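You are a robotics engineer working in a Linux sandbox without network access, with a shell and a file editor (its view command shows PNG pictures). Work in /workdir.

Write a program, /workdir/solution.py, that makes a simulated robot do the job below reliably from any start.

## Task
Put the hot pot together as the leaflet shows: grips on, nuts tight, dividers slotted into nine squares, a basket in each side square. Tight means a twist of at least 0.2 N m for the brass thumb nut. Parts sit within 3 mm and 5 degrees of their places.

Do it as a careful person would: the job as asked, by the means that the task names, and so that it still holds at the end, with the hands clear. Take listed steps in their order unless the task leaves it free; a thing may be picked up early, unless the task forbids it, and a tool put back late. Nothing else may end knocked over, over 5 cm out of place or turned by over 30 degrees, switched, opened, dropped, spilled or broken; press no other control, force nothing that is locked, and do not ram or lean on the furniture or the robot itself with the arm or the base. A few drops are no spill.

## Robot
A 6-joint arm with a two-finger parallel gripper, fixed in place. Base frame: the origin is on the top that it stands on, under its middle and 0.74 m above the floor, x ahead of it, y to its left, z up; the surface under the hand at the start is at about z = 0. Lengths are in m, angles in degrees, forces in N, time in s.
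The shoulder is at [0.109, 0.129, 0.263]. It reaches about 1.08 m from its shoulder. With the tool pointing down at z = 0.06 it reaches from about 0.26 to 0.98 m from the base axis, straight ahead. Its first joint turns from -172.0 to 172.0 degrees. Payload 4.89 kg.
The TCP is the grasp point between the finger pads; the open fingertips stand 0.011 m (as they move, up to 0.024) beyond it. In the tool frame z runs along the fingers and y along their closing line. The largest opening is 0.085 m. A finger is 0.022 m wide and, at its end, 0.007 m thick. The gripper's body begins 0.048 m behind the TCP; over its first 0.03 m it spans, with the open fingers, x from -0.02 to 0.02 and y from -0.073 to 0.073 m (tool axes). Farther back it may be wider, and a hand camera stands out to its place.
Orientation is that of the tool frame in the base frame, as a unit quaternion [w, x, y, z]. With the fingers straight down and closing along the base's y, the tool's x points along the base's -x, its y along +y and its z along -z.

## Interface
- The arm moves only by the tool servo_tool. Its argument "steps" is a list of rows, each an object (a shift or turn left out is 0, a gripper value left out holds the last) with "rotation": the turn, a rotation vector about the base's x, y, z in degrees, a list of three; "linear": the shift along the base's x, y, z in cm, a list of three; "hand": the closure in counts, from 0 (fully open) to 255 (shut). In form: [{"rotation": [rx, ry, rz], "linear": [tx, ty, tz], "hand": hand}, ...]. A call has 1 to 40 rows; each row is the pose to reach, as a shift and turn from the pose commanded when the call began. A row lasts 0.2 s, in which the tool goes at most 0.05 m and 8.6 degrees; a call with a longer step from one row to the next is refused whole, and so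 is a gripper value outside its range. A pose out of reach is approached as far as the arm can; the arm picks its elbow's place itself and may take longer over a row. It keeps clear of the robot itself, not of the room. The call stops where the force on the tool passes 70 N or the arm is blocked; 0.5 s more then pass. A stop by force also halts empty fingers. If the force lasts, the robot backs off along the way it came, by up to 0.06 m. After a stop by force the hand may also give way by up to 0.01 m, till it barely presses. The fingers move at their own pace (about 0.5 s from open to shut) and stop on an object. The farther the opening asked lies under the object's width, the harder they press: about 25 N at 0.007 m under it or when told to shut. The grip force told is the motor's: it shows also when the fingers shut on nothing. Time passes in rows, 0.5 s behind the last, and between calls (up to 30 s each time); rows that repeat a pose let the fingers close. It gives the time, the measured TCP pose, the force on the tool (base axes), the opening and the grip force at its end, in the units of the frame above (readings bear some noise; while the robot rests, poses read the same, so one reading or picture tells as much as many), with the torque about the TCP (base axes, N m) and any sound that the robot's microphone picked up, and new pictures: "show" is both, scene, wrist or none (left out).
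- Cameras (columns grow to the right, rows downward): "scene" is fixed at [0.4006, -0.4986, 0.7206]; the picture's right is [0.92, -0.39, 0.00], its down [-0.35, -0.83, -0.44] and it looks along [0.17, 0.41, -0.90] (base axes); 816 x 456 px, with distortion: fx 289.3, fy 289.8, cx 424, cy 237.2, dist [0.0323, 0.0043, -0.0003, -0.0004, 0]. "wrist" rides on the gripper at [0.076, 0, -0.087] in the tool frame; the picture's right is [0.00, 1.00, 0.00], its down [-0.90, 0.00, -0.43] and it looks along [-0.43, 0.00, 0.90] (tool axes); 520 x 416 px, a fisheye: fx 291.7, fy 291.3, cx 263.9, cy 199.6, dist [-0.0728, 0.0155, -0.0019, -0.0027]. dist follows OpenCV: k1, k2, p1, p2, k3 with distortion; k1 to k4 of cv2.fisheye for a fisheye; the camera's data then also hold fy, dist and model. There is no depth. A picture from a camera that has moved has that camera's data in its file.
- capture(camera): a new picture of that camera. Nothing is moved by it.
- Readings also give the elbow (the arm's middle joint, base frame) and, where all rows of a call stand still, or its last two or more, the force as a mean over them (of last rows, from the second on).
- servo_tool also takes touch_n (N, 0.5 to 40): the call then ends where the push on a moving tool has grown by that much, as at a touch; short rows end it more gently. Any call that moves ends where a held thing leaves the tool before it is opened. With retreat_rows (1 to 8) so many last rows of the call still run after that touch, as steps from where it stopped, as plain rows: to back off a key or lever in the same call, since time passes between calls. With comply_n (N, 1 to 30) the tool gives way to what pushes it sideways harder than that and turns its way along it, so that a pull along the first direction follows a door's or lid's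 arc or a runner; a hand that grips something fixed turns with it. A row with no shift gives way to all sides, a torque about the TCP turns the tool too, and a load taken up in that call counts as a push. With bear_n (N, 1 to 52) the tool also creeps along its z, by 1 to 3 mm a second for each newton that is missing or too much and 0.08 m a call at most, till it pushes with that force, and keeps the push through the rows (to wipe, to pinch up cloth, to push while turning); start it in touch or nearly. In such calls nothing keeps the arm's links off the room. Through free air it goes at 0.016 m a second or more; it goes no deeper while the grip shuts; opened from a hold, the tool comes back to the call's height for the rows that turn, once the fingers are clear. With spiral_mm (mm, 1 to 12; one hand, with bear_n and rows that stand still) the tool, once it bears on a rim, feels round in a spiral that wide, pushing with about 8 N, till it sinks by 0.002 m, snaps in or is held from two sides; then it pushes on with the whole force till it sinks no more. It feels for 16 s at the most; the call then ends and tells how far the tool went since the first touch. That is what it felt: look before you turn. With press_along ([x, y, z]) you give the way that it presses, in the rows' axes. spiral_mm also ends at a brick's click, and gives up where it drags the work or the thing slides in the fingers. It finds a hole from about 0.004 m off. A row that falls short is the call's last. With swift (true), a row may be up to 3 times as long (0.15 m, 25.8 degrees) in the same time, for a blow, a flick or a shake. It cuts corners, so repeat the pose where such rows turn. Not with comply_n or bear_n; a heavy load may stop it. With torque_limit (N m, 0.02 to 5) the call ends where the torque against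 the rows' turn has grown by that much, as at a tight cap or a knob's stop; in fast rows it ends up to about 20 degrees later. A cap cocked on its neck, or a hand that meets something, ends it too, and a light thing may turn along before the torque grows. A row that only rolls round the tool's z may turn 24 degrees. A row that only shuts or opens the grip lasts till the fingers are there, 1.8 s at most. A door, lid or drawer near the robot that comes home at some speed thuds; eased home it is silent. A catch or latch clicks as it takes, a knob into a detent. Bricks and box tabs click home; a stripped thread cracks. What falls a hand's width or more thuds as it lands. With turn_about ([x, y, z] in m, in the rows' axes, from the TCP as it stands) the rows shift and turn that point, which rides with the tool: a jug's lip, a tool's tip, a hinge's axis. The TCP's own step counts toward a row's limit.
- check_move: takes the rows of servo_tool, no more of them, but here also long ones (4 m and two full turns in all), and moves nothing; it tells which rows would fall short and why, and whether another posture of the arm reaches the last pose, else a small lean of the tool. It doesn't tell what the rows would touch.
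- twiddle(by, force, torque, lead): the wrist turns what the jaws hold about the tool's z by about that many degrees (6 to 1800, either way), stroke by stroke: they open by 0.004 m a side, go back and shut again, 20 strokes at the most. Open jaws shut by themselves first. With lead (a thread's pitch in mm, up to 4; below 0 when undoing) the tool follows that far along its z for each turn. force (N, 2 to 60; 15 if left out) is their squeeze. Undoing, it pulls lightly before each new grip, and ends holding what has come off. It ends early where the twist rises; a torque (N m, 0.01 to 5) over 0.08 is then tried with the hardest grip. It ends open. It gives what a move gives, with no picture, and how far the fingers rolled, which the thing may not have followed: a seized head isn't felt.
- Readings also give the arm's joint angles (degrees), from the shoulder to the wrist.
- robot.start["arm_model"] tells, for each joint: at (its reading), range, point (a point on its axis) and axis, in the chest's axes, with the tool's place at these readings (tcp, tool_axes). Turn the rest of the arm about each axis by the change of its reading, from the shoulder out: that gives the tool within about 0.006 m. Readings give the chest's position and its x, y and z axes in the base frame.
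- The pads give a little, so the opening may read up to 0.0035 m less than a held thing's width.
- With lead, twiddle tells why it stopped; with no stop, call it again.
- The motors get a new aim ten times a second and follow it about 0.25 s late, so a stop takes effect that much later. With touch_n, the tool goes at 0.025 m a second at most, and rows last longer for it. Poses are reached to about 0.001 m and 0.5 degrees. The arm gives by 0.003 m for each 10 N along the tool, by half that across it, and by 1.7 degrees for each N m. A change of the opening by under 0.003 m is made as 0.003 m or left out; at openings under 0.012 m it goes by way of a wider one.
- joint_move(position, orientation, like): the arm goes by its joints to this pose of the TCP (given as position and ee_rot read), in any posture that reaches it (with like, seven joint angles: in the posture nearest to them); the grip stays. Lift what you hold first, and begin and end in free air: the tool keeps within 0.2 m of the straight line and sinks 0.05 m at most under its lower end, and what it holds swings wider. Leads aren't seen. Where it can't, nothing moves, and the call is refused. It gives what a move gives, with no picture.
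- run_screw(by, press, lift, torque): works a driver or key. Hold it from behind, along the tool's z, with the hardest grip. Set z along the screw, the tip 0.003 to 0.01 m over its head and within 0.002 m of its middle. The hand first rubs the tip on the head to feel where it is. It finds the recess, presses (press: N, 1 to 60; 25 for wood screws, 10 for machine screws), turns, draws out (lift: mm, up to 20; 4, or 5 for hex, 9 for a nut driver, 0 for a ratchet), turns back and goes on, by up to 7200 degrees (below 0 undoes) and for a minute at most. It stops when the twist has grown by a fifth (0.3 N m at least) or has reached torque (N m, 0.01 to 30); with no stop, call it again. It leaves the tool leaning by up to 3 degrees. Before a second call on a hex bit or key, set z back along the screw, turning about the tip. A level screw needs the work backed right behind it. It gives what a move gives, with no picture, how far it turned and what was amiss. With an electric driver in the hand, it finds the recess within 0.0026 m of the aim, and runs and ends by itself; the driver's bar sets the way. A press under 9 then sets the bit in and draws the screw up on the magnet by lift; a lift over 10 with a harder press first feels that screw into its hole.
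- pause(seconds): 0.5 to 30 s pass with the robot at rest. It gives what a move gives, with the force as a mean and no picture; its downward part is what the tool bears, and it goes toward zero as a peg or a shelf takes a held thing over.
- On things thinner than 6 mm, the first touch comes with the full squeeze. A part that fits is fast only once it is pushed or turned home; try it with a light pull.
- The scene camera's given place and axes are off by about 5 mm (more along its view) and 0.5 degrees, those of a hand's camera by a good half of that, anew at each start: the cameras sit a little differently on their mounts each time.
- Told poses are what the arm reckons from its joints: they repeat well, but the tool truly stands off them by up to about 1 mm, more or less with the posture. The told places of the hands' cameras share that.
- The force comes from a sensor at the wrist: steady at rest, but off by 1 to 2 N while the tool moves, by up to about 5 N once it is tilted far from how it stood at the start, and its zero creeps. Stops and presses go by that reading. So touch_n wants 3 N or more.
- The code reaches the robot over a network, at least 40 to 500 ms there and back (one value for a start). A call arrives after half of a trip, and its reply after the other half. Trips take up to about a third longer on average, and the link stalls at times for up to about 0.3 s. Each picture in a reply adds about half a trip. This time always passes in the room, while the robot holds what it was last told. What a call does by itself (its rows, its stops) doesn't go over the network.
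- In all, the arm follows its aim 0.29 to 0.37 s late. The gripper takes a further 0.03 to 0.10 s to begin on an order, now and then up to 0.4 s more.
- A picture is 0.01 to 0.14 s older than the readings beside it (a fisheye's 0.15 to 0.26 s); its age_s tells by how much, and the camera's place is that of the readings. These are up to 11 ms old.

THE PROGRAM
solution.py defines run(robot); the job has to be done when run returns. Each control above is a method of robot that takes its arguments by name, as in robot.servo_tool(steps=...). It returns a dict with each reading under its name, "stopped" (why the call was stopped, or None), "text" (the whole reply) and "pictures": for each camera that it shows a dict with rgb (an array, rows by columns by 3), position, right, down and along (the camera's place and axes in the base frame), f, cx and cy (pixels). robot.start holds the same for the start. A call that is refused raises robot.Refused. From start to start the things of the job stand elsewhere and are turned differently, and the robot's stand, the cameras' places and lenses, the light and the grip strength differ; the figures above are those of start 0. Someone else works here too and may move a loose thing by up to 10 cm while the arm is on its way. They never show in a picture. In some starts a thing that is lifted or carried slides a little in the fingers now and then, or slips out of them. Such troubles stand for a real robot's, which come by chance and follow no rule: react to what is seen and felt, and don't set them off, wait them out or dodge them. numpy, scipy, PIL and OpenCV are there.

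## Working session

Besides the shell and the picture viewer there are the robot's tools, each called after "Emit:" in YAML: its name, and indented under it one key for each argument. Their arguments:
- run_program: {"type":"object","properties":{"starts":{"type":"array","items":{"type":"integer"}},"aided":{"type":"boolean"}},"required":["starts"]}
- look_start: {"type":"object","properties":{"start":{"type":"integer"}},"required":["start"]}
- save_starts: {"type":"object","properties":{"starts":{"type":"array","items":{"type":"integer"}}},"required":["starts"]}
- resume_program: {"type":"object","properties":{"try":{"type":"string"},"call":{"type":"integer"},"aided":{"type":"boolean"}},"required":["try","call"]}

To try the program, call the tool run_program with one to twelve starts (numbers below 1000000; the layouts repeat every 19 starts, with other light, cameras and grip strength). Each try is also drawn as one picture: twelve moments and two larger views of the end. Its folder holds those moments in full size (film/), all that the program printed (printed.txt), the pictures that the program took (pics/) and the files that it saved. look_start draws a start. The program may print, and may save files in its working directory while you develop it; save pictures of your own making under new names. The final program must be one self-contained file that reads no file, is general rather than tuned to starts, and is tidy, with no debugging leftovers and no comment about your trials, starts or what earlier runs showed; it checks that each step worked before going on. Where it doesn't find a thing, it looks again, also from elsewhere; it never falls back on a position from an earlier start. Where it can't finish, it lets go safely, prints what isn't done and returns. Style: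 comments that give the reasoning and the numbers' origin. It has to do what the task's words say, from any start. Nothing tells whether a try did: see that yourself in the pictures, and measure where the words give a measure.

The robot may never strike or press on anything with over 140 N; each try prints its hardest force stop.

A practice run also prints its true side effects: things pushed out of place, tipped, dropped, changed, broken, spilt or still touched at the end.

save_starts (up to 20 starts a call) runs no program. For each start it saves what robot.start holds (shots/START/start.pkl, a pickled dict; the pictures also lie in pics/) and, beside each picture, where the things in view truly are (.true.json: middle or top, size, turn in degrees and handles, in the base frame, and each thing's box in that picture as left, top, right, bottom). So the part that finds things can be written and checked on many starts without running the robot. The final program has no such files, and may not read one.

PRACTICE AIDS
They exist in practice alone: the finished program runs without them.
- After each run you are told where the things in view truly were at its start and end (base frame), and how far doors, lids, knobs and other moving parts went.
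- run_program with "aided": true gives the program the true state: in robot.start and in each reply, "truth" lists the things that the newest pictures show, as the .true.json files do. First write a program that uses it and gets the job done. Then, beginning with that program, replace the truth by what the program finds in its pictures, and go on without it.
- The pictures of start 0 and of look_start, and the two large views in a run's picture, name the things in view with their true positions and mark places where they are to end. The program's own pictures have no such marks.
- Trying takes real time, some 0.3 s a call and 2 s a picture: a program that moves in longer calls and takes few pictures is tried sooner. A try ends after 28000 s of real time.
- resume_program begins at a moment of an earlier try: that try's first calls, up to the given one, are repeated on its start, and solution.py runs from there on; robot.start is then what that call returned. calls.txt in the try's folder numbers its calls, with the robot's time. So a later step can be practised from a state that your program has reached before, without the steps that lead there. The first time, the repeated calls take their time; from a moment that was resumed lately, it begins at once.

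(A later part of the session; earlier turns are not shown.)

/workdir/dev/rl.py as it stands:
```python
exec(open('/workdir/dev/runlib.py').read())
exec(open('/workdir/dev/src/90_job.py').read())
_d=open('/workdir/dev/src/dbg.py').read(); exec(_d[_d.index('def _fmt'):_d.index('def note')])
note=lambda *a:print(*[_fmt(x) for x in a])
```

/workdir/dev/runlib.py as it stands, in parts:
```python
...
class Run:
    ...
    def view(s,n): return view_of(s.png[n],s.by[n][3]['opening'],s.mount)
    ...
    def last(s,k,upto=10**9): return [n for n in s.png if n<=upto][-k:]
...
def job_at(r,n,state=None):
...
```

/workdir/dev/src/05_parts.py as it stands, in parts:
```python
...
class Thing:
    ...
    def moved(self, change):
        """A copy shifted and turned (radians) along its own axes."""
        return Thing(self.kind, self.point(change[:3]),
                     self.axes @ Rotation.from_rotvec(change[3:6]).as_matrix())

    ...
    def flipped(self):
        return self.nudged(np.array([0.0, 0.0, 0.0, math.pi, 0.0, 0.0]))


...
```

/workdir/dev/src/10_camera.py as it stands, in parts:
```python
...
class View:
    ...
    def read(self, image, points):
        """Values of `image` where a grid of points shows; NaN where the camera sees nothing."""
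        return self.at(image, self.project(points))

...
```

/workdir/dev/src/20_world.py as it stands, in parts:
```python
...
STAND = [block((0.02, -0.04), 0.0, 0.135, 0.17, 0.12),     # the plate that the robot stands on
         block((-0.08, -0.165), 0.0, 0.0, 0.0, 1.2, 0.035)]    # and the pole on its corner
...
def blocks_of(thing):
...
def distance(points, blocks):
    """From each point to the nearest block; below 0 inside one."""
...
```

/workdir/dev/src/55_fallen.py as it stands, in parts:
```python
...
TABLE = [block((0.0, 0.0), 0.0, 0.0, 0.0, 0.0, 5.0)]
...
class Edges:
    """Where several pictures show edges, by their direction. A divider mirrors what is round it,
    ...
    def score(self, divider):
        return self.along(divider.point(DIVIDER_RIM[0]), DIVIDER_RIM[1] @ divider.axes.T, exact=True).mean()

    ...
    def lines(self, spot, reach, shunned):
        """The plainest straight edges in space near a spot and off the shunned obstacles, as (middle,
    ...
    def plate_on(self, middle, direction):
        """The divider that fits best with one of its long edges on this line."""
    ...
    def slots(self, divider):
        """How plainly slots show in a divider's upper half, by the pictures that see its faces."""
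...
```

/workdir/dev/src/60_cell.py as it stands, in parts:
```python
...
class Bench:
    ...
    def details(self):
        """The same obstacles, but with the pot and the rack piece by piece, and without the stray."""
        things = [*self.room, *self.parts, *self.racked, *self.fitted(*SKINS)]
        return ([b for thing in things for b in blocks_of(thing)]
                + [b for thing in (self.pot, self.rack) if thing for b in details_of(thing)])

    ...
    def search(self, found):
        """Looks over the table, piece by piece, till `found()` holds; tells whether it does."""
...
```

View /workdir/v/a.png

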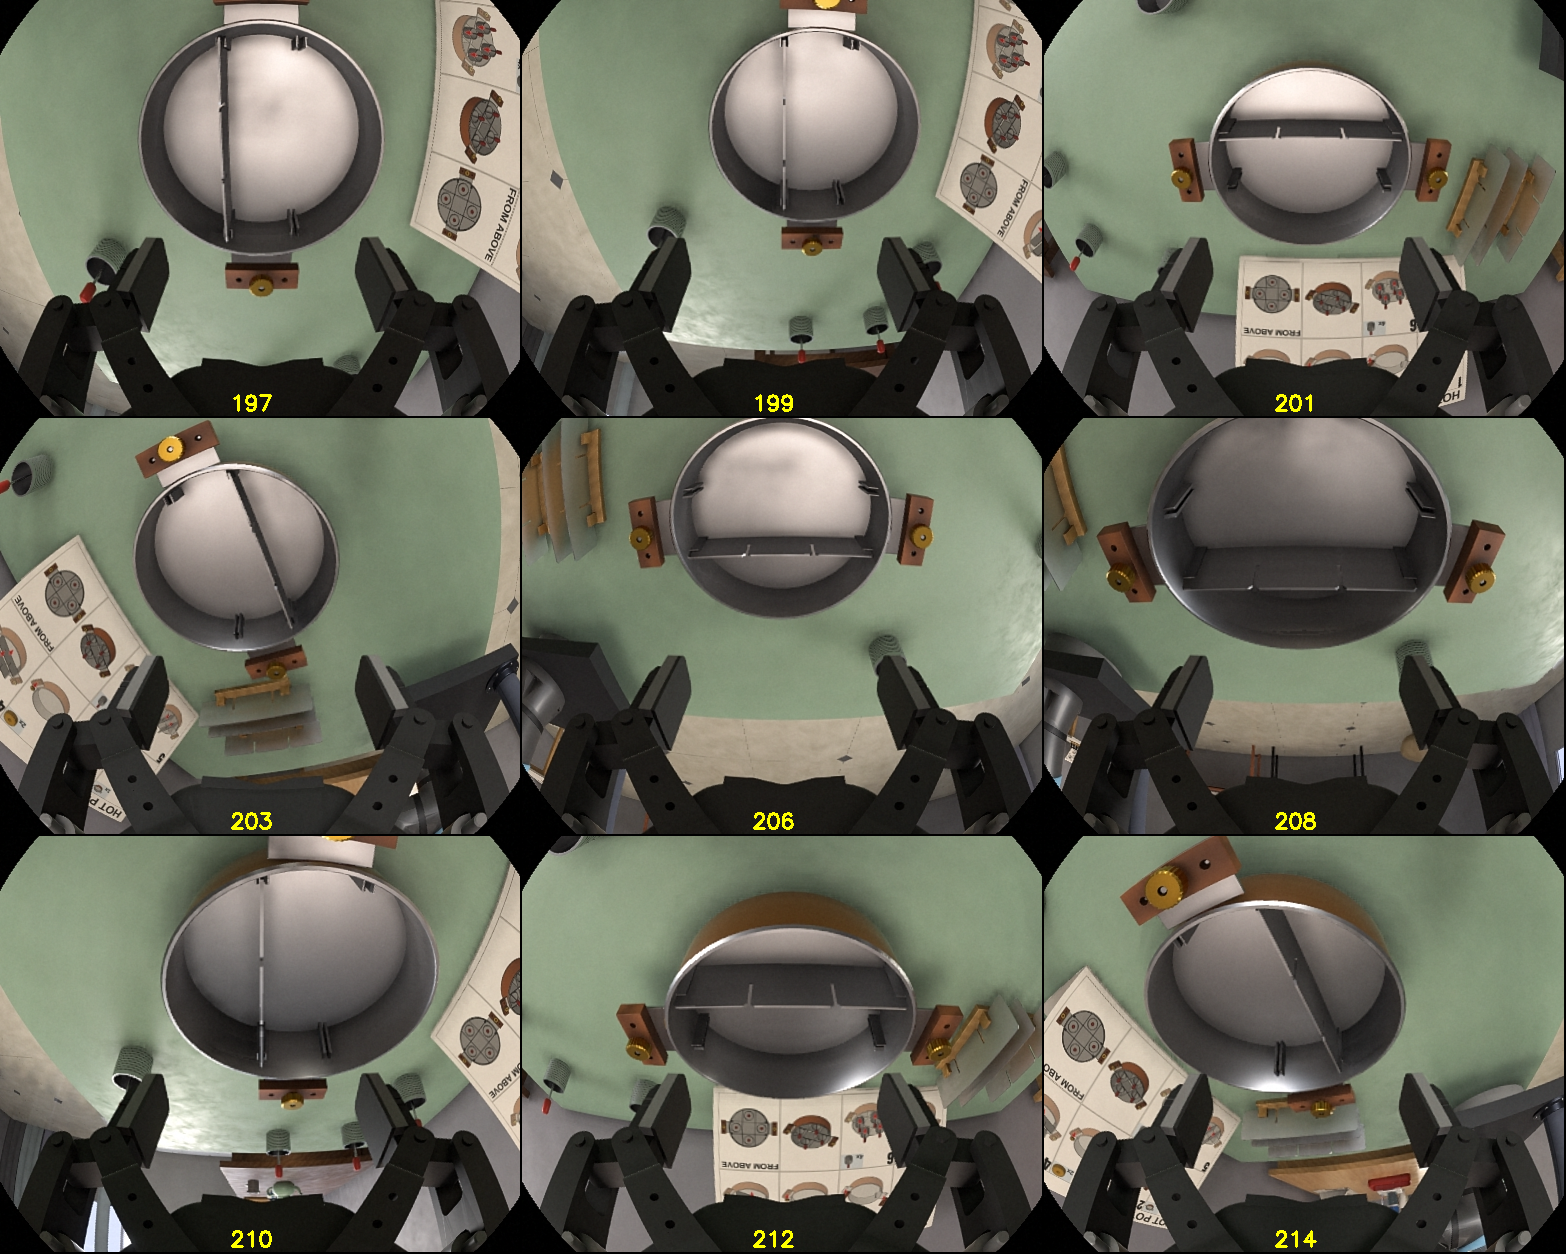

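```bash
cd /workdir/dev; sed -n 1,95p src/05_parts.py; sed -n 1,80p src/20_world.py; ls ../runs/062_start118 | head -30
```

```text
# ---------------------------------------------------------------------------------- the parts
# Sizes as measured in the hand camera's pictures. A thing's origin is the middle of its foot and
# its x runs along its length; the pot's x runs through both lugs.

RIM_RADIUS, RIM_TOP, POT_FLOOR = 0.1158, 0.0717, 0.004
LUG_END, LUG_HALF_WIDTH, LUG_TOP = 0.160, 0.033, 0.058
STUD_X, STUD_TOP = 0.146, 0.084
GRIP_HALF, GRIP_HEIGHT, HOLE_PITCH = (0.040, 0.014), 0.014, 0.025
NUT_RADIUS, NUT_COLLAR, NUT_HEIGHT = 0.0125, 0.004, 0.014
NUT_TOP = LUG_TOP + GRIP_HEIGHT + NUT_HEIGHT   # once it is tight
DIVIDER_HALF, DIVIDER_HEIGHT, SLOT_X = 0.103, 0.058, 0.036
RACK_TOP, RACK_POSTS = 0.068, 0.028            # the tops of its dividers and of its posts
RACK_SLOTS = (-0.06, -0.02, 0.02, 0.06)
BASKET_RADIUS, BASKET_RIM = 0.027, 0.0514
KNOB_RADIUS, KNOB_FOOT, KNOB_TOP = 0.0076, 0.079, 0.111
SQUARE_X = 0.0737                              # midway between a divider and the pot's wall
LEAFLET_HALF, LEAFLET_TOP, LEAFLET_DEPTH = 0.21, 0.265, 0.195
LOOSE_KINDS, ROUND_KINDS = ("grip", "nut", "basket"), ("nut", "basket")


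class Thing:
    def __init__(self, kind, place, axes):
        self.kind, self.place, self.axes = kind, np.array(place, float), axes

    @property
    def yaw(self):
        return bearing(self.axes[:, 1]) - 90.0

    @property
    def tilt(self):
        return math.degrees(math.acos(np.clip(self.axes[2, 2], -1.0, 1.0)))

    @property
    def middle(self):
        return self.point([0.0, 0.0, MIDDLES[self.kind]])

    @property
    def skin(self):
        return self.point(SKINS[self.kind])

    def point(self, local):
        return self.place + np.asarray(local, float) @ self.axes.T

    def moved(self, change):
        """A copy shifted and turned (radians) along its own axes."""
        return Thing(self.kind, self.point(change[:3]),
                     self.axes @ Rotation.from_rotvec(change[3:6]).as_matrix())

    def nudged(self, change):
        """A copy shifted along its own axes and turned (radians) about its middle."""
        moved = self.moved(change)
        return centred(self.kind, self.middle + moved.place - self.place, moved.axes)

    def flipped(self):
        return self.nudged(np.array([0.0, 0.0, 0.0, math.pi, 0.0, 0.0]))


def upright(kind, place, yaw):
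    return Thing(kind, place, level_axes(yaw))


def box(half_x, half_y, low, high):
    return np.array(list(itertools.product((-half_x, half_x), (-half_y, half_y), (low, high))))


def sheet(half_x, half_y, height):
    """Points about a centimetre apart on the two long sides of a box."""
    along, up = np.linspace(-half_x, half_x, round(200 * half_x) + 1), np.linspace(0, height, round(100 * height) + 1)
    return np.array(list(itertools.product(along, {-half_y, half_y}, up)))


def rings(*levels):
    """Points round a turned body, given as (radius, height) pairs."""
    return np.vstack([radius * heading(np.arange(0.0, 360.0, 15.0)) + height * UP for radius, height in levels])


# The coloured body of each small part, as points of its convex hull.
BODIES = {"grip": box(*GRIP_HALF, 0.0, GRIP_HEIGHT),
          "nut": rings((0.007, 0.0), (NUT_RADIUS, NUT_COLLAR), (NUT_RADIUS, NUT_HEIGHT)),
          "basket": rings((0.005, KNOB_FOOT), (KNOB_RADIUS, KNOB_FOOT + 0.003),
                          (KNOB_RADIUS, KNOB_TOP - 0.006), (0.005, KNOB_TOP))}
CUP = rings((BASKET_RADIUS, 0.0), (BASKET_RADIUS, BASKET_RIM))

# Points all over each part, and the height of the middle about which it is turned over.
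SKINS = {"grip": sheet(*GRIP_HALF, GRIP_HEIGHT), "nut": BODIES["nut"],
         "basket": np.vstack([BODIES["basket"], CUP, rings((BASKET_RADIUS, BASKET_RIM / 2))]),
         "divider": sheet(DIVIDER_HALF, 0.0, DIVIDER_HEIGHT)}
MIDDLES = {"grip": GRIP_HEIGHT / 2, "nut": (NUT_COLLAR + NUT_HEIGHT) / 2, "basket": (KNOB_FOOT + KNOB_TOP) / 2,
           "divider": DIVIDER_HEIGHT / 2}


def centred(kind, middle, axes):
    return Thing(kind, middle - MIDDLES[kind] * axes[:, 2], axes)


# ---------------------------------------------------------------------------------- the room

# The arm's lengths, from the joint places in robot.start["arm_model"].
SHOULDER = np.array([0.06, 0.0, 0.263])        # on the first joint's axis
UPPER_ARM, FOREARM, WRIST_LINK, HAND_LENGTH = 0.425, 0.392, 0.100, 0.242
SIDE_OFFSET = 0.134                            # the hand stands this far left of the arm's plane
STRETCH = (0.160, 0.803)                       # shoulder to wrist, short of the elbow's limits
WRIST_TURN = 168.0                             # the last joint stops at 175


def finger_reach(opening):
    """How far the fingertips stand beyond the TCP: they swing on a 57 mm link, from 11 mm when
    open to 24 mm when shut."""
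    return math.sqrt(0.05715 ** 2 - (opening / 2 - 0.0049) ** 2) - 0.033


def hand_balls(opening):
    """Balls (x, y, z, radius in the tool's axes) that cover the fingers, the body and the camera."""
    tip, half = finger_reach(opening) + 0.001, opening / 2
    finger = [(0.007, half + 0.0035, tip - 0.004, 0.0045), (-0.007, half + 0.0035, tip - 0.004, 0.0045),
              (0.0, half + 0.005, tip - 0.022, 0.012), (0.0, half + 0.015, tip - 0.048, 0.019),
              (0.0, half / 2 + 0.038, tip - 0.072, 0.020), (0.0, 0.053, -0.070, 0.022)]
    body = [(0.0, 0.0, -0.072, 0.025), (0.0, 0.0, -0.115, 0.045), (0.0, 0.0, -0.170, 0.045),
            (0.082, 0.0, -0.090, 0.033), (0.055, 0.0, -0.115, 0.020), (-0.044, 0.0, -0.100, 0.036)]
    return np.array(finger + [(x, -y, z, r) for x, y, z, r in finger] + body)


def posture(poses):
    """For tool poses: how far each lies within reach (below 0: out of it), the first joint's
    angle, and balls that cover the arm's links with the elbow up."""
    axes = tool_axes(poses)
    hand, ahead = axes[..., 2], -axes[..., 0]
    wrist = poses[:, :3] - HAND_LENGTH * hand
    out = wrist - SHOULDER
    radius = np.maximum(np.hypot(out[:, 0], out[:, 1]), SIDE_OFFSET + 1e-6)
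    swing = bearing(out) - np.degrees(np.arcsin(SIDE_OFFSET / radius))
    forward, left = heading(swing), heading(swing + 90.0)
    link = unit(np.cross(hand, left))
    knuckle = wrist - WRIST_LINK * link
    u, v = ((knuckle - SHOULDER) * forward).sum(1), knuckle[:, 2] - SHOULDER[2]
    stretch = np.hypot(u, v)
    roll = np.degrees(np.arctan2((np.cross(link, ahead) * hand).sum(1), (link * ahead).sum(1)))
    spare = np.min([stretch - STRETCH[0], STRETCH[1] - stretch, u - 0.03,
                    (WRIST_TURN - np.abs(roll)) * 0.002], axis=0)

    cosine = (UPPER_ARM ** 2 + stretch ** 2 - FOREARM ** 2) / (2 * UPPER_ARM * stretch)
    rise = (np.arctan2(v, u) + np.arccos(np.clip(cosine, -1, 1)))[:, None]
    elbow = SHOULDER + UPPER_ARM * (np.cos(rise) * forward + np.sin(rise) * UP)
    forearm_end = knuckle - SIDE_OFFSET * left
    centres = [wrist, (wrist + knuckle) / 2, knuckle, (knuckle + forearm_end) / 2]
    centres += [elbow + t * (forearm_end - elbow) for t in np.linspace(0, 1, 7)]
    centres += [SHOULDER + t * (elbow - SHOULDER) + SIDE_OFFSET * left for t in np.linspace(0.2, 1, 5)]
    return spare, swing, np.stack(centres, 1)


# The radii of those balls: joint housings, and the thinner tubes between them. The things on the
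# table are kept farther from the two long links, as far as the corners of their housings stand out.
LINK_RADII = np.array([0.055, 0.055, 0.062, 0.06, 0.062, *[0.048] * 5, *[0.062] * 6])
LINK_CORNERS = np.array([*[0.0] * 4, *[0.015] * 6, 0.0, *[0.033] * 5])


def block(centre, yaw, half_x, half_y, top, rounding=0.0, bottom=-1.0):
    """An upright obstacle: a rectangle grown by `rounding`, from `bottom` up to `top`."""
    return [centre[0], centre[1], yaw, half_x, half_y, top, rounding, bottom]


STAND = [block((0.02, -0.04), 0.0, 0.135, 0.17, 0.12),     # the plate that the robot stands on
         block((-0.08, -0.165), 0.0, 0.0, 0.0, 1.2, 0.035)]    # and the pole on its corner
COLUMN = [block(SHOULDER, 0.0, 0.0, 0.0, 0.34, 0.085)]     # the robot's own foot


def blocks_of(thing):
    place, yaw = thing.place, thing.yaw
    if thing.kind == "leaflet":
        steps = [(0.165 * k / 10, LEAFLET_TOP * (k + 1) / 10) for k in range(10)]      # a tent, as a stair
        return [block(thing.point([(front + LEAFLET_DEPTH) / 2, 0, 0]), yaw, (LEAFLET_DEPTH - front) / 2,
                      LEAFLET_HALF + 0.01, top) for front, top in steps]
    if thing.kind == "wall":
        return [block(thing.point([1.0, 0, 0]), yaw, 1.01, 3.0, 3.0)]                  # with 1 cm to spare
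    if thing.kind.startswith("pot"):
calls.pkl
calls.txt
film
film.png
log.txt
pics
printed.txt
solution.py
state900.pkl
```

```bash
cd /workdir/dev; cat src/80_put.py src/90_job.py
```

```text
# ---------------------------------------------------------------------------------- fitting

NUT_REST = 0.0775                              # the nut slides this low on the stud before it bites

# The height of a thing's foot from which it is felt down, with room for a slide in the jaws.
LEAD_IN = {"grip": STUD_TOP + 0.012, "nut": STUD_TOP + 0.012, "divider": RIM_TOP + 0.016, "basket": RIM_TOP + 0.016}
# So close to its seat's height a thing can't be standing on an edge any more, and may have slid
# by as much. A grip may slide by more than that, so the camera has to follow it.
NEARLY_DOWN = {"grip": 0.003, "nut": 0.005, "divider": 0.018, "basket": 0.022}


class Seat:
    """A part's place in the pot's own axes, and the turns in which it fits there."""

    def __init__(self, kind, place, turns, slots_up=False):
        self.kind, self.place, self.turns, self.slots_up = kind, np.array(place), turns, slots_up

    def on(self, pot):
        return [upright(self.kind, pot.point(self.place), pot.yaw + turn) for turn in self.turns]


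class Fitter(Picker):
    """Puts held things in their places on the pot."""
    spirals_left = 9               # feeling round may drag the pot by 5 mm, and it has to stay within 5 cm

    def fit_pot(self, views, pot, leeway, reaches=(8, 4, 2)):
        """The pot by these pictures, and how well it fits. The edges of the baskets' knobs, of a stray
        part and of what is held (then there is just one picture) would pass for the pot's own."""
        bodies = [basket.point(BODIES["basket"]) for basket in self.fitted("basket")]
        bodies += [part.skin for part in (self.stray, self.held and self.load(self.held)) if part]
        pot, share, _ = fit([view.without(bodies) for view in views], pot, leeway, reaches)
        note('pot', pot, share, (pot.place - self.pot.place) * 1e3)  #DBG
        return upright(pot.kind, pot.place * [1, 1, 0], pot.yaw), share

    def look_into_pot(self, *yaws):
        """Measures the pot, which slides and turns when it is worked on, from above its middle. The
        camera's errors drop out between opposite yaws, and also with the one yaw that the hand will
        have at work. A fit that moves the pot far is repeated on new pictures."""
        away = 0.31 if self.held and self.held.kind == "basket" else 0.26
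        for _ in range(4):
            views = [self.look_at(self.pot.point([0, 0, 0.06]), away, yaw + TURNS, (15, 0, 30)) for yaw in yaws]
            pot, share = self.fit_pot(views, self.pot, ON_TABLE)
            if share > 0.4 and apart(pot.place, self.pot.place) < 0.015:
                self.pot = pot
                return
            for _, place, turn in spot_pots(views, self.pot.place, 0.15)[:1]:
                guess = upright(self.pot.kind, place, self.pot.yaw + wrap(turn - self.pot.yaw, 180.0))
                pot, share = self.fit_pot(views, guess, ON_TABLE, (14, 6, 3))
                if share > 0.4:
                    self.pot = pot
        raise Trouble("the pot is not where it was")

    def pot_stands(self, view, kind):
        """Checks the pot in a picture from just over a seat. From over its inside that also tells
        its place as the hand sees it; over a lug too little of it shows for that."""
        pot, share = self.fit_pot([view], self.pot, UNTURNED)
        inside = kind in ("divider", "basket")
        stands = share > 0.4 and apart(pot.place, self.pot.place) < (0.003 if inside else 0.008)
        if stands and inside:
            self.pot = pot
        return stands

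    def press_down(self, height, force=6.0):
        """Feels straight down to a little under a height, and tells whether it met anything. A
        brush with a chamfer on the way doesn't end it."""
        for _ in range(3):
            before = self.arm.point[2]
            if not self.arm.feel(make_pose([*self.arm.point[:2], height - 0.007], *self.arm.pose[3:]), force):
                return False
            note('lowered', (self.arm.point[2] - height) * 1e3, self.arm.reading['ft_force'])  #DBG
            if self.arm.point[2] < height + 0.002 or before - self.arm.point[2] < 0.003:
                break
        return True

    def lower(self, seat, feel_round):
        """Feels the held thing down to its seat, and may feel round for that if it stands on an edge.
        A divider that then sinks with an end over 4 mm aside has gone down beside its guide."""
        def height():
            return tool_pose(self.held, seat)[2]

        for on_edge in (False, True) if feel_round and self.spirals_left else (False,):
            if on_edge:
                self.spirals_left -= 1
                self.arm.servo([{}] * 5, bear_n=10.0, spiral_mm=2.5, press_along=[0, 0, -1])
                note('spiral', (self.arm.pose - tool_pose(self.held, seat))[:3] * 1e3, self.arm.offset_to(tool_pose(self.held, seat))[3:])  #DBG
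                self.arm.straight(raised(self.arm.pose, 0.001))
            if not self.press_down(height()):
                return False
            if seat.kind == "grip" and self.arm.point[2] > height() + NEARLY_DOWN[seat.kind]:
                self.see_slide(self.arm.look())
            if self.arm.point[2] < height() + NEARLY_DOWN[seat.kind]:
                aside = np.abs((self.load(self.held).skin - seat.skin) @ seat.axes[:, 1]).max()
                note('aside', aside * 1e3)  #DBG
                return seat.kind != "divider" or aside < 0.004
        return False

    def centre(self, seat):
        """Nothing guides a basket to the middle of its square, and the half degree by which the hand's
        lean ends off is 1 mm at its foot. So it is eased off the floor and shifted till the foot is
        there; small moves overshoot by about half."""
        height = self.arm.point[2] + 0.0012
        for _ in range(6):
            miss = (self.pot.point(seat.place) - self.load(self.held).place)[:2]
            note('foot', miss * 1e3, (self.arm.point[2] - height) * 1e3)  #DBG
            if np.linalg.norm(miss) < 0.0005:
                break
            self.arm.straight(make_pose([*(self.arm.point[:2] + miss / 1.5), height], *self.arm.pose[3:]))

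    def put(self, seat, retaken):
        """Brings the held thing onto its seat, and still holds it. For what goes into the pot, a
        new look comes before feeling round, since that may shift it in the jaws. A divider that
        sticks lower than the guides' mouths, 44 mm over its seat, has pivoted in the jaws or
        stands off along itself; only taking it anew helps that."""
        lift = LEAD_IN[seat.kind] - seat.place[2]
        for again in range(3):
            costs = self.seat_costs(self.held, self.width + 0.012, seat.on(self.pot))
            choice = costs.argmin()
            if costs[choice] == np.inf:
                raise Trouble(f"the hand cannot get to the {seat.kind}'s place")

            def lead_in():
                return raised(tool_pose(self.held, seat.on(self.pot)[choice]), lift)

            if again or retaken:
                self.look_into_pot(lead_in()[3])
            self.travel([lead_in()])
            view = self.arm.look()
            if not self.pot_stands(view, seat.kind) and not again:
                continue
            if seat.kind == "grip":
                self.see_slide(view)
            self.arm.settle_on(lead_in())
            if self.lower(seat.on(self.pot)[choice], feel_round=again or seat.kind in ("grip", "nut")):
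                return
            sunk = lead_in()[2] - self.arm.point[2]
            self.arm.straight(raised(self.arm.pose, sunk))
            if seat.kind == "divider" and lift - sunk < 0.04:
                break
        raise Trouble(f"the {seat.kind} does not go into its place")

    def feel_top(self, point):
        """Presses lightly on a point with a fingertip, and tells how far above it something is met
        (-0.007 if nothing is)."""
        self.arm.jaws(0.0)
        taps = [make_pose(point - 0.003 * heading(yaw + 90.0) + finger_reach(0.0) * UP, yaw)
                for yaw in self.arm.pose[3] + TURNS]
        tap = taps[self.travel([raised(tap, 0.035) for tap in taps])]
        proud = self.arm.point[2] - tap[2] if self.press_down(tap[2]) else -0.007
        self.arm.straight(raised(tap, HOVER))
        return proud

    def sits(self, seat, look, slack=0.0):
        """Checks a part on its seat, by touch or in the picture that `look()` takes. That tells its
        place to about 0.7 mm, so it has to show well within the 3 mm that are allowed."""
        wanted = seat.on(self.pot)[0]
        if seat.kind == "divider":
            return abs(self.feel_top(wanted.point([0, 0, DIVIDER_HEIGHT]))) < 0.0025
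        if seat.kind == "nut":
            return True            # taking it anew to turn it will tell
        view = look()
        if seat.kind == "basket":  # measured against the pot in the same picture, by its knob alone
            self.pot_stands(view, seat.kind)
            wanted = upright("knob", self.pot.point(seat.place), 0.0)
        seen, share, _ = fit([view], wanted, ON_TABLE, (10, 5, 2))
        note('sits', seat.kind, share, (seen.place - wanted.place) * 1e3)  #DBG
        return share > 0.35 and apart(seen.place, wanted.place) < (0.0022 if seat.kind == "grip" else 0.0018) + slack

    def turn_nut(self, seat, proud, undo):
        """Turns down a nut that stands `proud` of its place, and tells whether the twist rose. It
        runs 5.5 mm on a 1 mm thread, after up to a turn to catch it. The stop at 0.25 N m is a
        quarter more than is asked and about all that a weak grip holds; fingers that slip on the
        tight nut still work it a little tighter."""
        lower = NUT_REST + NUT_HEIGHT - NUT_TOP - proud
        grasps = [Grasp(nut.moved(np.array([0, 0, -lower, 0, 0, 0])), 0, 0, 2 * NUT_RADIUS, 0.036, 0.0)
                  for nut in seat.on(self.pot)]
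        grasps.sort(key=lambda grasp: self.turning([grasp.pose])[0])
        self.arm.jaws(grasps[0].opening)
        grasp = grasps[self.travel([raised(grasp.pose, HOVER) for grasp in grasps])]
        self.close_on(grasp)
        self.held = None
        if undo:
            self.arm.call("twiddle", by=-400, force=25, torque=0.5, lead=-1.0)
            note('undo', self.arm.pose[2:4] * [1e3, 1], [l for l in self.arm.reading['text'].split('\n')[12:]])  #DBG
        lowest = grasp.pose[2] - proud
        for torque in [0.25] * 8 + [0.22] * 3:
            lead = 1.0 if self.arm.point[2] > lowest + 0.0015 else 0.01    # no lower than the nut goes
            tight = "torque" in self.arm.call("twiddle", by=720, force=15, torque=torque, lead=lead)
            note('twiddle', self.arm.pose[2:4] * [1e3, 1], [l for l in self.arm.reading['text'].split('\n')[12:]], [(t['centre'], t['yaw']) for t in self.arm.reading.get('truth', []) if 'nut' in t['name'] and t['centre'][2] > 0.05])  #DBG
            if tight:
                self.arm.call("twiddle", by=90, force=15, torque=0.32, lead=0.01)
                note('twiddle', [l for l in self.arm.reading['text'].split('\n')[12:]])  #DBG
                break
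            if self.arm.point[2] < lowest - 0.001:
                self.arm.straight(raised(self.arm.pose, lowest - self.arm.point[2]))
        self.arm.straight(raised(self.arm.pose, HOVER))
        return tight

    def tighten(self, seat):
        """A nut is done when the twist has risen and its top is felt where a nut on the grip has
        it. One that binds higher up has caught askew, and is undone by a turn first."""
        top = self.pot.point([*seat.place[:2], NUT_TOP])
        proud, tight = NUT_REST + NUT_HEIGHT - NUT_TOP, False
        for _ in range(3):
            tight = self.turn_nut(seat, max(proud, 0.0), undo=tight and proud > 0)
            proud = self.feel_top(top)
            if tight and abs(proud) < 0.0025:
                return
        raise Astray("the nut does not come tight on its grip", top)


# ---------------------------------------------------------------------------------- the job

ANY_TURN = range(0, 360, 15)
SEATS = ([Seat("grip", [side * STUD_X, 0.0, LUG_TOP], (90, -90)) for side in (1, -1)]
         + [Seat("nut", [side * STUD_X, 0.0, NUT_REST], ANY_TURN) for side in (1, -1)]
         + [Seat("divider", [0.0, side * SLOT_X, POT_FLOOR], (0, 180), slots_up=True) for side in (1, -1)]
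         + [Seat("divider", [side * SLOT_X, 0.0, POT_FLOOR], (90, -90)) for side in (1, -1)]
         + [Seat("basket", SQUARE_X * heading(turn) + POT_FLOOR * UP, ANY_TURN) for turn in (0.0, 90.0, 180.0, 270.0)])

MOST_SETBACKS, MOST_STEPS = 8, 24              # on the way to one seat
# A picture that shows next to nothing can leave a fit without data; new ones are taken then, too.
SETBACKS = (Trouble, ArithmeticError, LookupError, ValueError)


class Job(Rescuer):
    def open_seats(self):
        """The empty seats of the leaflet's first step that is not done."""
        empty = [seat for seat in SEATS if seat not in self.filled]
        return [seat for seat in empty if (seat.kind, seat.slots_up) == (empty[0].kind, empty[0].slots_up)]

    def finish(self, seat):
        self.stray = None
        if seat.kind == "nut":
            self.tighten(seat)
        self.filled.append(seat)
        self.lost = None
        self.pot.kind = POT_KINDS[len(self.fitted("grip"))]

    def fill(self, seat):
        retaken = bool(self.held)
        if not retaken:
            self.arm.jaws(0.085)
            self.look_into_pot(self.arm.pose[3], self.arm.pose[3] + 180.0)
            if seat.kind == "divider":
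                self.fetch_divider(seat.slots_up, seat.on(self.pot))
            else:
                self.fetch_part(seat.kind, seat.on(self.pot))
        self.put(seat, retaken)
        if seat.kind == "basket":
            self.centre(seat)
        self.lost = self.pot.point(seat.place)         # till it is known to sit
        self.let_go()
        if not self.sits(seat, self.arm.look):
            raise Trouble(f"the {seat.kind} does not sit in its place")
        self.finish(seat)

    def inspect(self):
        """Only the baskets stand loose in the finished pot, so they are checked once more, with the
        slack by which two looks at the same one differ."""
        self.arm.jaws(0.085)
        self.look_into_pot(self.arm.pose[3], self.arm.pose[3] + 180.0)
        for seat in [seat for seat in self.filled if seat.kind == "basket"]:
            knob = seat.on(self.pot)[0].middle
            if not self.sits(seat, functools.partial(self.look_at, knob, 0.2), slack=0.0005):
                self.filled.remove(seat)
                raise Astray("a basket has left its place", knob)

    def mend(self, trouble):
        """Frees the hand after a setback. A part that would not go in is set down, to be taken anew."""
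        if isinstance(trouble, Astray):
            self.lost = trouble.spot
        if self.held and not isinstance(trouble, Dropped):
            self.put_aside()
            self.move_on()
        else:
            self.back_off()

    def work(self):
        trouble, steps, setbacks = None, collections.Counter(), collections.Counter()
        while True:
            seats, stage = self.open_seats(), len(self.filled)
            steps[stage] += 1
            if steps[stage] > MOST_STEPS or setbacks[stage] > MOST_SETBACKS:
                raise Trouble("too many setbacks")
            note('==', seats[0].kind if seats else 'inspect', bool(trouble), self.lost)  #DBG
            try:
                if trouble:
                    self.mend(trouble)
                elif not seats:
                    return self.inspect()
                elif self.lost is None:
                    self.fill(seats[0])
                elif seat := self.recover(seats):
                    self.finish(seat)
                trouble = None
            except SETBACKS as setback:
                print(f"Setback: {setback}")
                note('TROUBLE', setback, '' if isinstance(setback, Trouble) else __import__('traceback').format_exc())  #DBG
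                trouble = setback
                setbacks[stage] += 1
                if isinstance(setback, Dropped):
                    self.held = None

    def leave(self):
        """Sets down what is still held, on a free spot or else right below, and takes the hand clear."""
        with contextlib.suppress(*SETBACKS):
            if self.held:
                self.put_aside()
        with contextlib.suppress(Trouble):
            while self.held and not self.arm.feel(raised(self.arm.pose, -0.1), 4.0, pace=0.004):
                pass
        with contextlib.suppress(Trouble):
            self.back_off()


def run(robot):
    job = Job(robot)
    try:
        job.survey()
        job.work()
    except SETBACKS as trouble:
        job.leave()
        missing = [seat.kind for seat in SEATS if seat not in job.filled]
        print(f"Stopped: {trouble}. Not done: {', '.join(missing) or 'the last check'}.")
```

```bash
cd /workdir/dev; cp -r src src_v3; grep -c ' plate ' ../runs/06[12]_*/log.txt | grep -v ':0'; cat lib.py | head -30
cat > /tmp/b.py <<'E'
exec(open('rl.py').read())
import sys
r=Run('062_start118')
j,part=job_at(r,900)
note=lambda *a:None
calls=sorted({int(l.split()[0][1:]) for l in open('/workdir/runs/062_start118/log.txt') if ' plate ' in l})
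locs={}
for l in open('/workdir/runs/062_start118/log.txt'):
    if ' plate ' in l:
        n=int(l.split()[0][1:]); m=re.search(r'divider\[([-\d.]+),([-\d.]+),([-\d.]+)',l); locs.setdefault(n,np.array(m.groups(),float)*1e-3)
k=int(sys.argv[1])
for n in calls[k::2]:
    ns=r.last(4,n); views=[r.view(i) for i in ns]
    edges,plate=Edges(views,j.racked),[[*STAND[0][:6],0.03,0.02]]
    blocks=j.details(); shunned=STAND+[b for t in j.room for b in blocks_of(t)]
    def worth(d):
        sunk=np.clip(-distance(d.skin,blocks+TABLE+plate)-0.003,0.0,0.005).mean()
        return edges.score(d)-100.0*sunk
    rough=sorted((edges.plate_on(*line) for line in edges.lines(locs[n],0.12,shunned+plate)),key=worth)[-5:]
    if not rough: print(n,'none'); continue
    best=max(map(edges.settled,rough),key=worth)
    b0=max((best,best.flipped()),key=edges.slots)
    slid=[d.moved(np.array([s,0,0,0,0,0])) for d in (best,best.flipped()) for s in np.arange(-0.012,0.0125,0.001)]
    b1=max(slid,key=edges.slots)
    print(n,(b0.middle*1e3).round(),round(b0.tilt),'w %.2f s %.2f'%(worth(b0),edges.slots(b0)),'->',(b1.middle*1e3).round(),round(b1.tilt),'w %.2f s %.2f'%(worth(b1),edges.slots(b1)),flush=True)
E
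(OMP_NUM_THREADS=1 python /tmp/b.py 0 > /tmp/b0.txt 2>&1 &  OMP_NUM_THREADS=1 python /tmp/b.py 1 > /tmp/b1.txt 2>&1; wait); sort -n /tmp/b0.txt /tmp/b1.txt
```

```text
../runs/061_start105/log.txt:6
../runs/062_start118/log.txt:78
import glob,json,pickle,os,re,time,sys
for f in sorted(glob.glob('/workdir/dev/src/[0-8][0-9]_*.py')): exec(compile(open(f).read(),f,'exec'))
np.set_printoptions(precision=4,suppress=True,linewidth=200)
def pic_of(png):
    d=json.load(open(png[:-4]+'.json')); d['rgb']=cv2.imread(png)[:,:,::-1].copy(); return d
def view_of(png,opening=0.085,mount=np.zeros(6)): return View(pic_of(png),opening,mount)
def pics(run,cam='wrist'): return sorted(glob.glob(f'/workdir/runs/{run}/pics/*_{cam}.png'),key=lambda p:int(os.path.basename(p).split('_')[0]))
def truth(start):
    out={}
    for f in glob.glob(f'/workdir/shots/{start%19}/pics/*.true.json'):
        for t in json.load(open(f))['things']:
            l=out.setdefault(t['name'],[])
            if not any(np.hypot(t['centre'][0]-u[0],t['centre'][1]-u[1])<0.01 for u in l): l.append([*t['centre'],t['yaw'],t['tilt']])
    return out
def tile(ims,cols,out='/workdir/v/a.png'):
    H=max(i.shape[0] for i in ims);W=max(i.shape[1] for i in ims)
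    ims=[cv2.copyMakeBorder(np.ascontiguousarray(i if i.ndim==3 else np.dstack([i]*3)).astype(np.uint8),0,H-i.shape[0]+2,0,W-i.shape[1]+2,0) for i in ims]
    while len(ims)%cols: ims.append(ims[0]*0)
    cv2.imwrite(out,np.vstack([np.hstack(ims[i:i+cols]) for i in range(0,len(ims),cols)]))
206 [ 276. -504.   30.] 178 w 0.69 s 0.00 -> [ 276. -496.   30.] 2 w 0.64 s 0.75
214 [ 275. -488.   33.] 179 w 0.63 s 0.02 -> [ 275. -496.   33.] 1 w 0.61 s 0.44
223 [ 508. -389.   21.] 139 w 0.49 s 0.00 -> [ 508. -388.   21.] 139 w 0.49 s 0.01
232 [ 520. -392.   34.] 176 w 0.64 s -0.00 -> [ 520. -386.   34.] 4 w 0.64 s 0.01
242 [ -97. -346.   21.] 37 w 0.43 s 0.00 -> [ -97. -341.   21.] 143 w 0.43 s 0.01
246 [ -94. -345.   20.] 44 w 0.56 s 0.01 -> [ -94. -337.   20.] 136 w 0.54 s 0.08
254 [ 273. -498.   35.] 1 w 0.51 s 0.54 -> [ 273. -497.   35.] 1 w 0.51 s 0.56
263 [ 276. -505.   31.] 179 w 0.68 s -0.01 -> [ 276. -496.   32.] 1 w 0.66 s 0.48
272 [  147. -1045.    80.] 90 w 0.54 s 0.00 -> [  147. -1054.    73.] 90 w 0.54 s 0.00
287 [ 480. -514.   62.] 45 w 0.47 s -0.00 -> [ 477. -524.   66.] 135 w 0.46 s 0.01
296 [682. -38.  48.] 61 w 0.56 s 0.00 -> [679. -42.  51.] 61 w 0.57 s 0.01
305 [708. -42.  42.] 39 w 0.56 s 0.01 -> [707. -44.  43.] 39 w 0.55 s 0.06
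316 [  302. -1147.     2.] 134 w 0.43 s 0.00 -> [  300. -1147.     3.] 134 w 0.42 s 0.00
324 [342. 277.  42.] 140 w 0.47 s -0.02 -> [335. 277.  42.] 140 w 0.46 s 0.08
333 [355. 180.  41.] 25 w 0.57 s 0.00 -> [365. 180.  41.] 155 w 0.56 s 0.02
345 [ 276. -503.   29.] 180 w 0.67 s -0.00 -> [ 276. -495.   29.] 0 w 0.61 s 0.74
354 [ 275. -488.   32.] 180 w 0.63 s -0.00 -> [ 275. -496.   32.] 0 w 0.62 s 0.47
362 [ 341. -516.  119.] 88 w 0.50 s 0.02 -> [ 346. -524.  113.] 88 w 0.50 s 0.02
371 [ 275. -487.   32.] 180 w 0.64 s 0.01 -> [ 275. -496.   32.] 0 w 0.62 s 0.47
380 [ 275. -487.   33.] 180 w 0.40 s 0.02 -> [ 275. -495.   33.] 0 w 0.39 s 0.50
389 [ 275. -487.   31.] 179 w 0.65 s -0.00 -> [ 275. -496.   32.] 1 w 0.62 s 0.43
398 [ 274. -499.   34.] 5 w 0.49 s 0.49 -> [ 274. -497.   34.] 5 w 0.47 s 0.63
409 [ 276. -488.   31.] 180 w 0.66 s -0.00 -> [ 276. -496.   31.] 0 w 0.63 s 0.48
418 [  207. -1061.    67.] 90 w 0.57 s -0.00 -> [  207. -1065.    65.] 90 w 0.57 s -0.00
424 [  194. -1272.    35.] 84 w 0.80 s 0.01 -> [  192. -1279.    32.] 84 w 0.78 s 0.03
433 [ 278. -518.   35.] 179 w 0.37 s 0.06 -> [ 278. -517.   35.] 179 w 0.37 s 0.06
442 [691. -24.  40.] 61 w 0.53 s 0.00 -> [697. -16.  34.] 119 w 0.50 s 0.00
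451 [720. -39.  23.] 30 w 0.63 s 0.05 -> [721. -27.  22.] 150 w 0.59 s 0.08
462 [  317. -1147.     2.] 46 w 0.44 s 0.00 -> [  313. -1146.     2.] 46 w 0.44 s 0.00
470 [603. 132.  21.] 142 w 0.46 s 0.01 -> [599. 132.  21.] 142 w 0.45 s 0.02
479 [712.  51.  35.] 144 w 0.44 s 0.02 -> [711.  43.  38.] 36 w 0.44 s 0.05
491 [ 276. -504.   30.] 180 w 0.70 s -0.01 -> [ 276. -496.   30.] 0 w 0.62 s 0.75
500 [ 275. -488.   31.] 180 w 0.65 s 0.01 -> [ 275. -496.   31.] 0 w 0.63 s 0.46
508 [ 271. -580.   81.] 83 w 0.51 s 0.00 -> [ 274. -571.   88.] 83 w 0.49 s 0.01
517 [ 275. -504.   31.] 180 w 0.66 s -0.01 -> [ 275. -496.   31.] 0 w 0.63 s 0.44
526 [ 275. -494.   31.] 1 w 0.41 s 0.44 -> [ 275. -495.   31.] 1 w 0.41 s 0.46
535 [ 276. -504.   31.] 179 w 0.66 s 0.00 -> [ 276. -496.   31.] 1 w 0.63 s 0.46
544 [ 270. -499.   40.] 2 w 0.49 s 0.42 -> [ 270. -496.   40.] 2 w 0.46 s 0.61
555 [ 276. -504.   31.] 179 w 0.66 s -0.00 -> [ 276. -496.   31.] 1 w 0.65 s 0.48
564 [  147. -1050.    75.] 90 w 0.53 s 0.00 -> [  147. -1049.    76.] 90 w 0.53 s 0.00
570 [  304. -1127.    22.] 44 w 0.75 s -0.02 -> [  316. -1127.    22.] 136 w 0.69 s 0.04
579 [ 276. -515.   34.] 3 w 0.46 s 0.02 -> [ 276. -511.   34.] 3 w 0.46 s 0.03
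587 [ 276. -505.   32.] 179 w 0.65 s -0.01 -> [ 276. -496.   32.] 1 w 0.63 s 0.42
596 [ 268. -619.   51.] 70 w 0.53 s -0.00 -> [ 264. -621.   48.] 70 w 0.52 s 0.01
605 [ 276. -504.   31.] 179 w 0.66 s 0.01 -> [ 276. -496.   31.] 1 w 0.65 s 0.44
614 [-119. -635.   26.] 175 w 0.46 s -0.01 -> [-119. -624.   26.] 5 w 0.46 s 0.02
625 [ -99. -635.   22.] 147 w 0.37 s 0.00 -> [ -99. -641.   22.] 33 w 0.37 s 0.00
634 [  256. -1124.    22.] 130 w 0.43 s 0.01 -> [  256. -1124.    22.] 130 w 0.43 s 0.01
645 [343. 274.  44.] 42 w 0.48 s -0.03 -> [331. 275.  43.] 138 w 0.45 s 0.06
654 [344. 334.  33.] 16 w 0.43 s 0.00 -> [332. 334.  33.] 16 w 0.40 s 0.02
666 [ 276. -504.   29.] 179 w 0.68 s 0.01 -> [ 276. -495.   29.] 1 w 0.64 s 0.68
674 [ 275. -488.   33.] 179 w 0.62 s 0.01 -> [ 275. -497.   33.] 1 w 0.60 s 0.43
683 [ 277. -496.   30.] 3 w 0.43 s 0.24 -> [ 277. -494.   30.] 3 w 0.42 s 0.29
692 [ 276. -504.   31.] 179 w 0.67 s 0.01 -> [ 276. -496.   31.] 1 w 0.65 s 0.44
702 [ 275. -494.   32.] 1 w 0.42 s 0.43 -> [ 275. -495.   32.] 1 w 0.41 s 0.45
710 [ 275. -487.   32.] 180 w 0.65 s -0.00 -> [ 275. -496.   32.] 0 w 0.64 s 0.49
720 [ 274. -494.   34.] 2 w 0.45 s 0.36 -> [ 274. -497.   34.] 2 w 0.44 s 0.50
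729 [ 276. -504.   31.] 179 w 0.66 s -0.00 -> [ 276. -496.   31.] 1 w 0.65 s 0.46
738 [  147. -1054.    73.] 90 w 0.54 s 0.00 -> [  147. -1050.    76.] 90 w 0.54 s 0.00
744 [  153. -1126.    16.] 53 w 0.69 s 0.02 -> [  149. -1126.    16.] 53 w 0.68 s 0.03
753 [ 347. -617.   58.] 145 w 0.32 s 0.01 -> [ 338. -615.   52.] 35 w 0.28 s 0.10
761 [ 249. -625.   42.] 64 w 0.53 s 0.01 -> [ 253. -624.   44.] 64 w 0.53 s 0.02
770 [ 275. -487.   32.] 179 w 0.66 s -0.00 -> [ 276. -495.   32.] 1 w 0.64 s 0.44
779 [ 257. -489.   28.] 109 w 0.59 s 0.02 -> [ 260. -484.   25.] 109 w 0.57 s 0.04
790 [ 277. -487.   31.] 180 w 0.58 s 0.00 -> [ 277. -496.   31.] 0 w 0.57 s 0.49
799 [ 258. -569.   49.] 80 w 0.44 s 0.00 -> [ 260. -561.   43.] 100 w 0.42 s 0.00
807 [ 276. -503.   31.] 180 w 0.62 s 0.00 -> [ 276. -496.   31.] 0 w 0.60 s 0.62
816 [484. 250.  59.] 138 w 0.49 s 0.01 -> [483. 250.  59.] 42 w 0.48 s 0.01
825 [451. 160.  26.] 159 w 0.47 s -0.07 -> [462. 160.  26.] 159 w 0.46 s 0.18
837 [ 276. -504.   29.] 180 w 0.67 s -0.02 -> [ 276. -496.   29.] 0 w 0.62 s 0.75
845 [ 275. -505.   32.] 179 w 0.64 s -0.00 -> [ 275. -496.   32.] 1 w 0.62 s 0.44
854 [ 275. -500.   31.] 2 w 0.45 s 0.23 -> [ 275. -498.   31.] 2 w 0.44 s 0.26
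863 [ 275. -488.   32.] 179 w 0.63 s 0.01 -> [ 275. -496.   32.] 1 w 0.62 s 0.43
873 [ 275. -494.   32.] 1 w 0.41 s 0.44 -> [ 275. -496.   32.] 1 w 0.40 s 0.48
881 [ 276. -504.   31.] 179 w 0.63 s 0.01 -> [ 276. -496.   31.] 1 w 0.62 s 0.47
891 [ 276. -488.   31.] 178 w 0.45 s 0.00 -> [ 277. -495.   31.] 2 w 0.43 s 0.54
900 [ 275. -495.   32.] 1 w 0.65 s 0.46 -> [ 275. -495.   32.] 1 w 0.65 s 0.46
```

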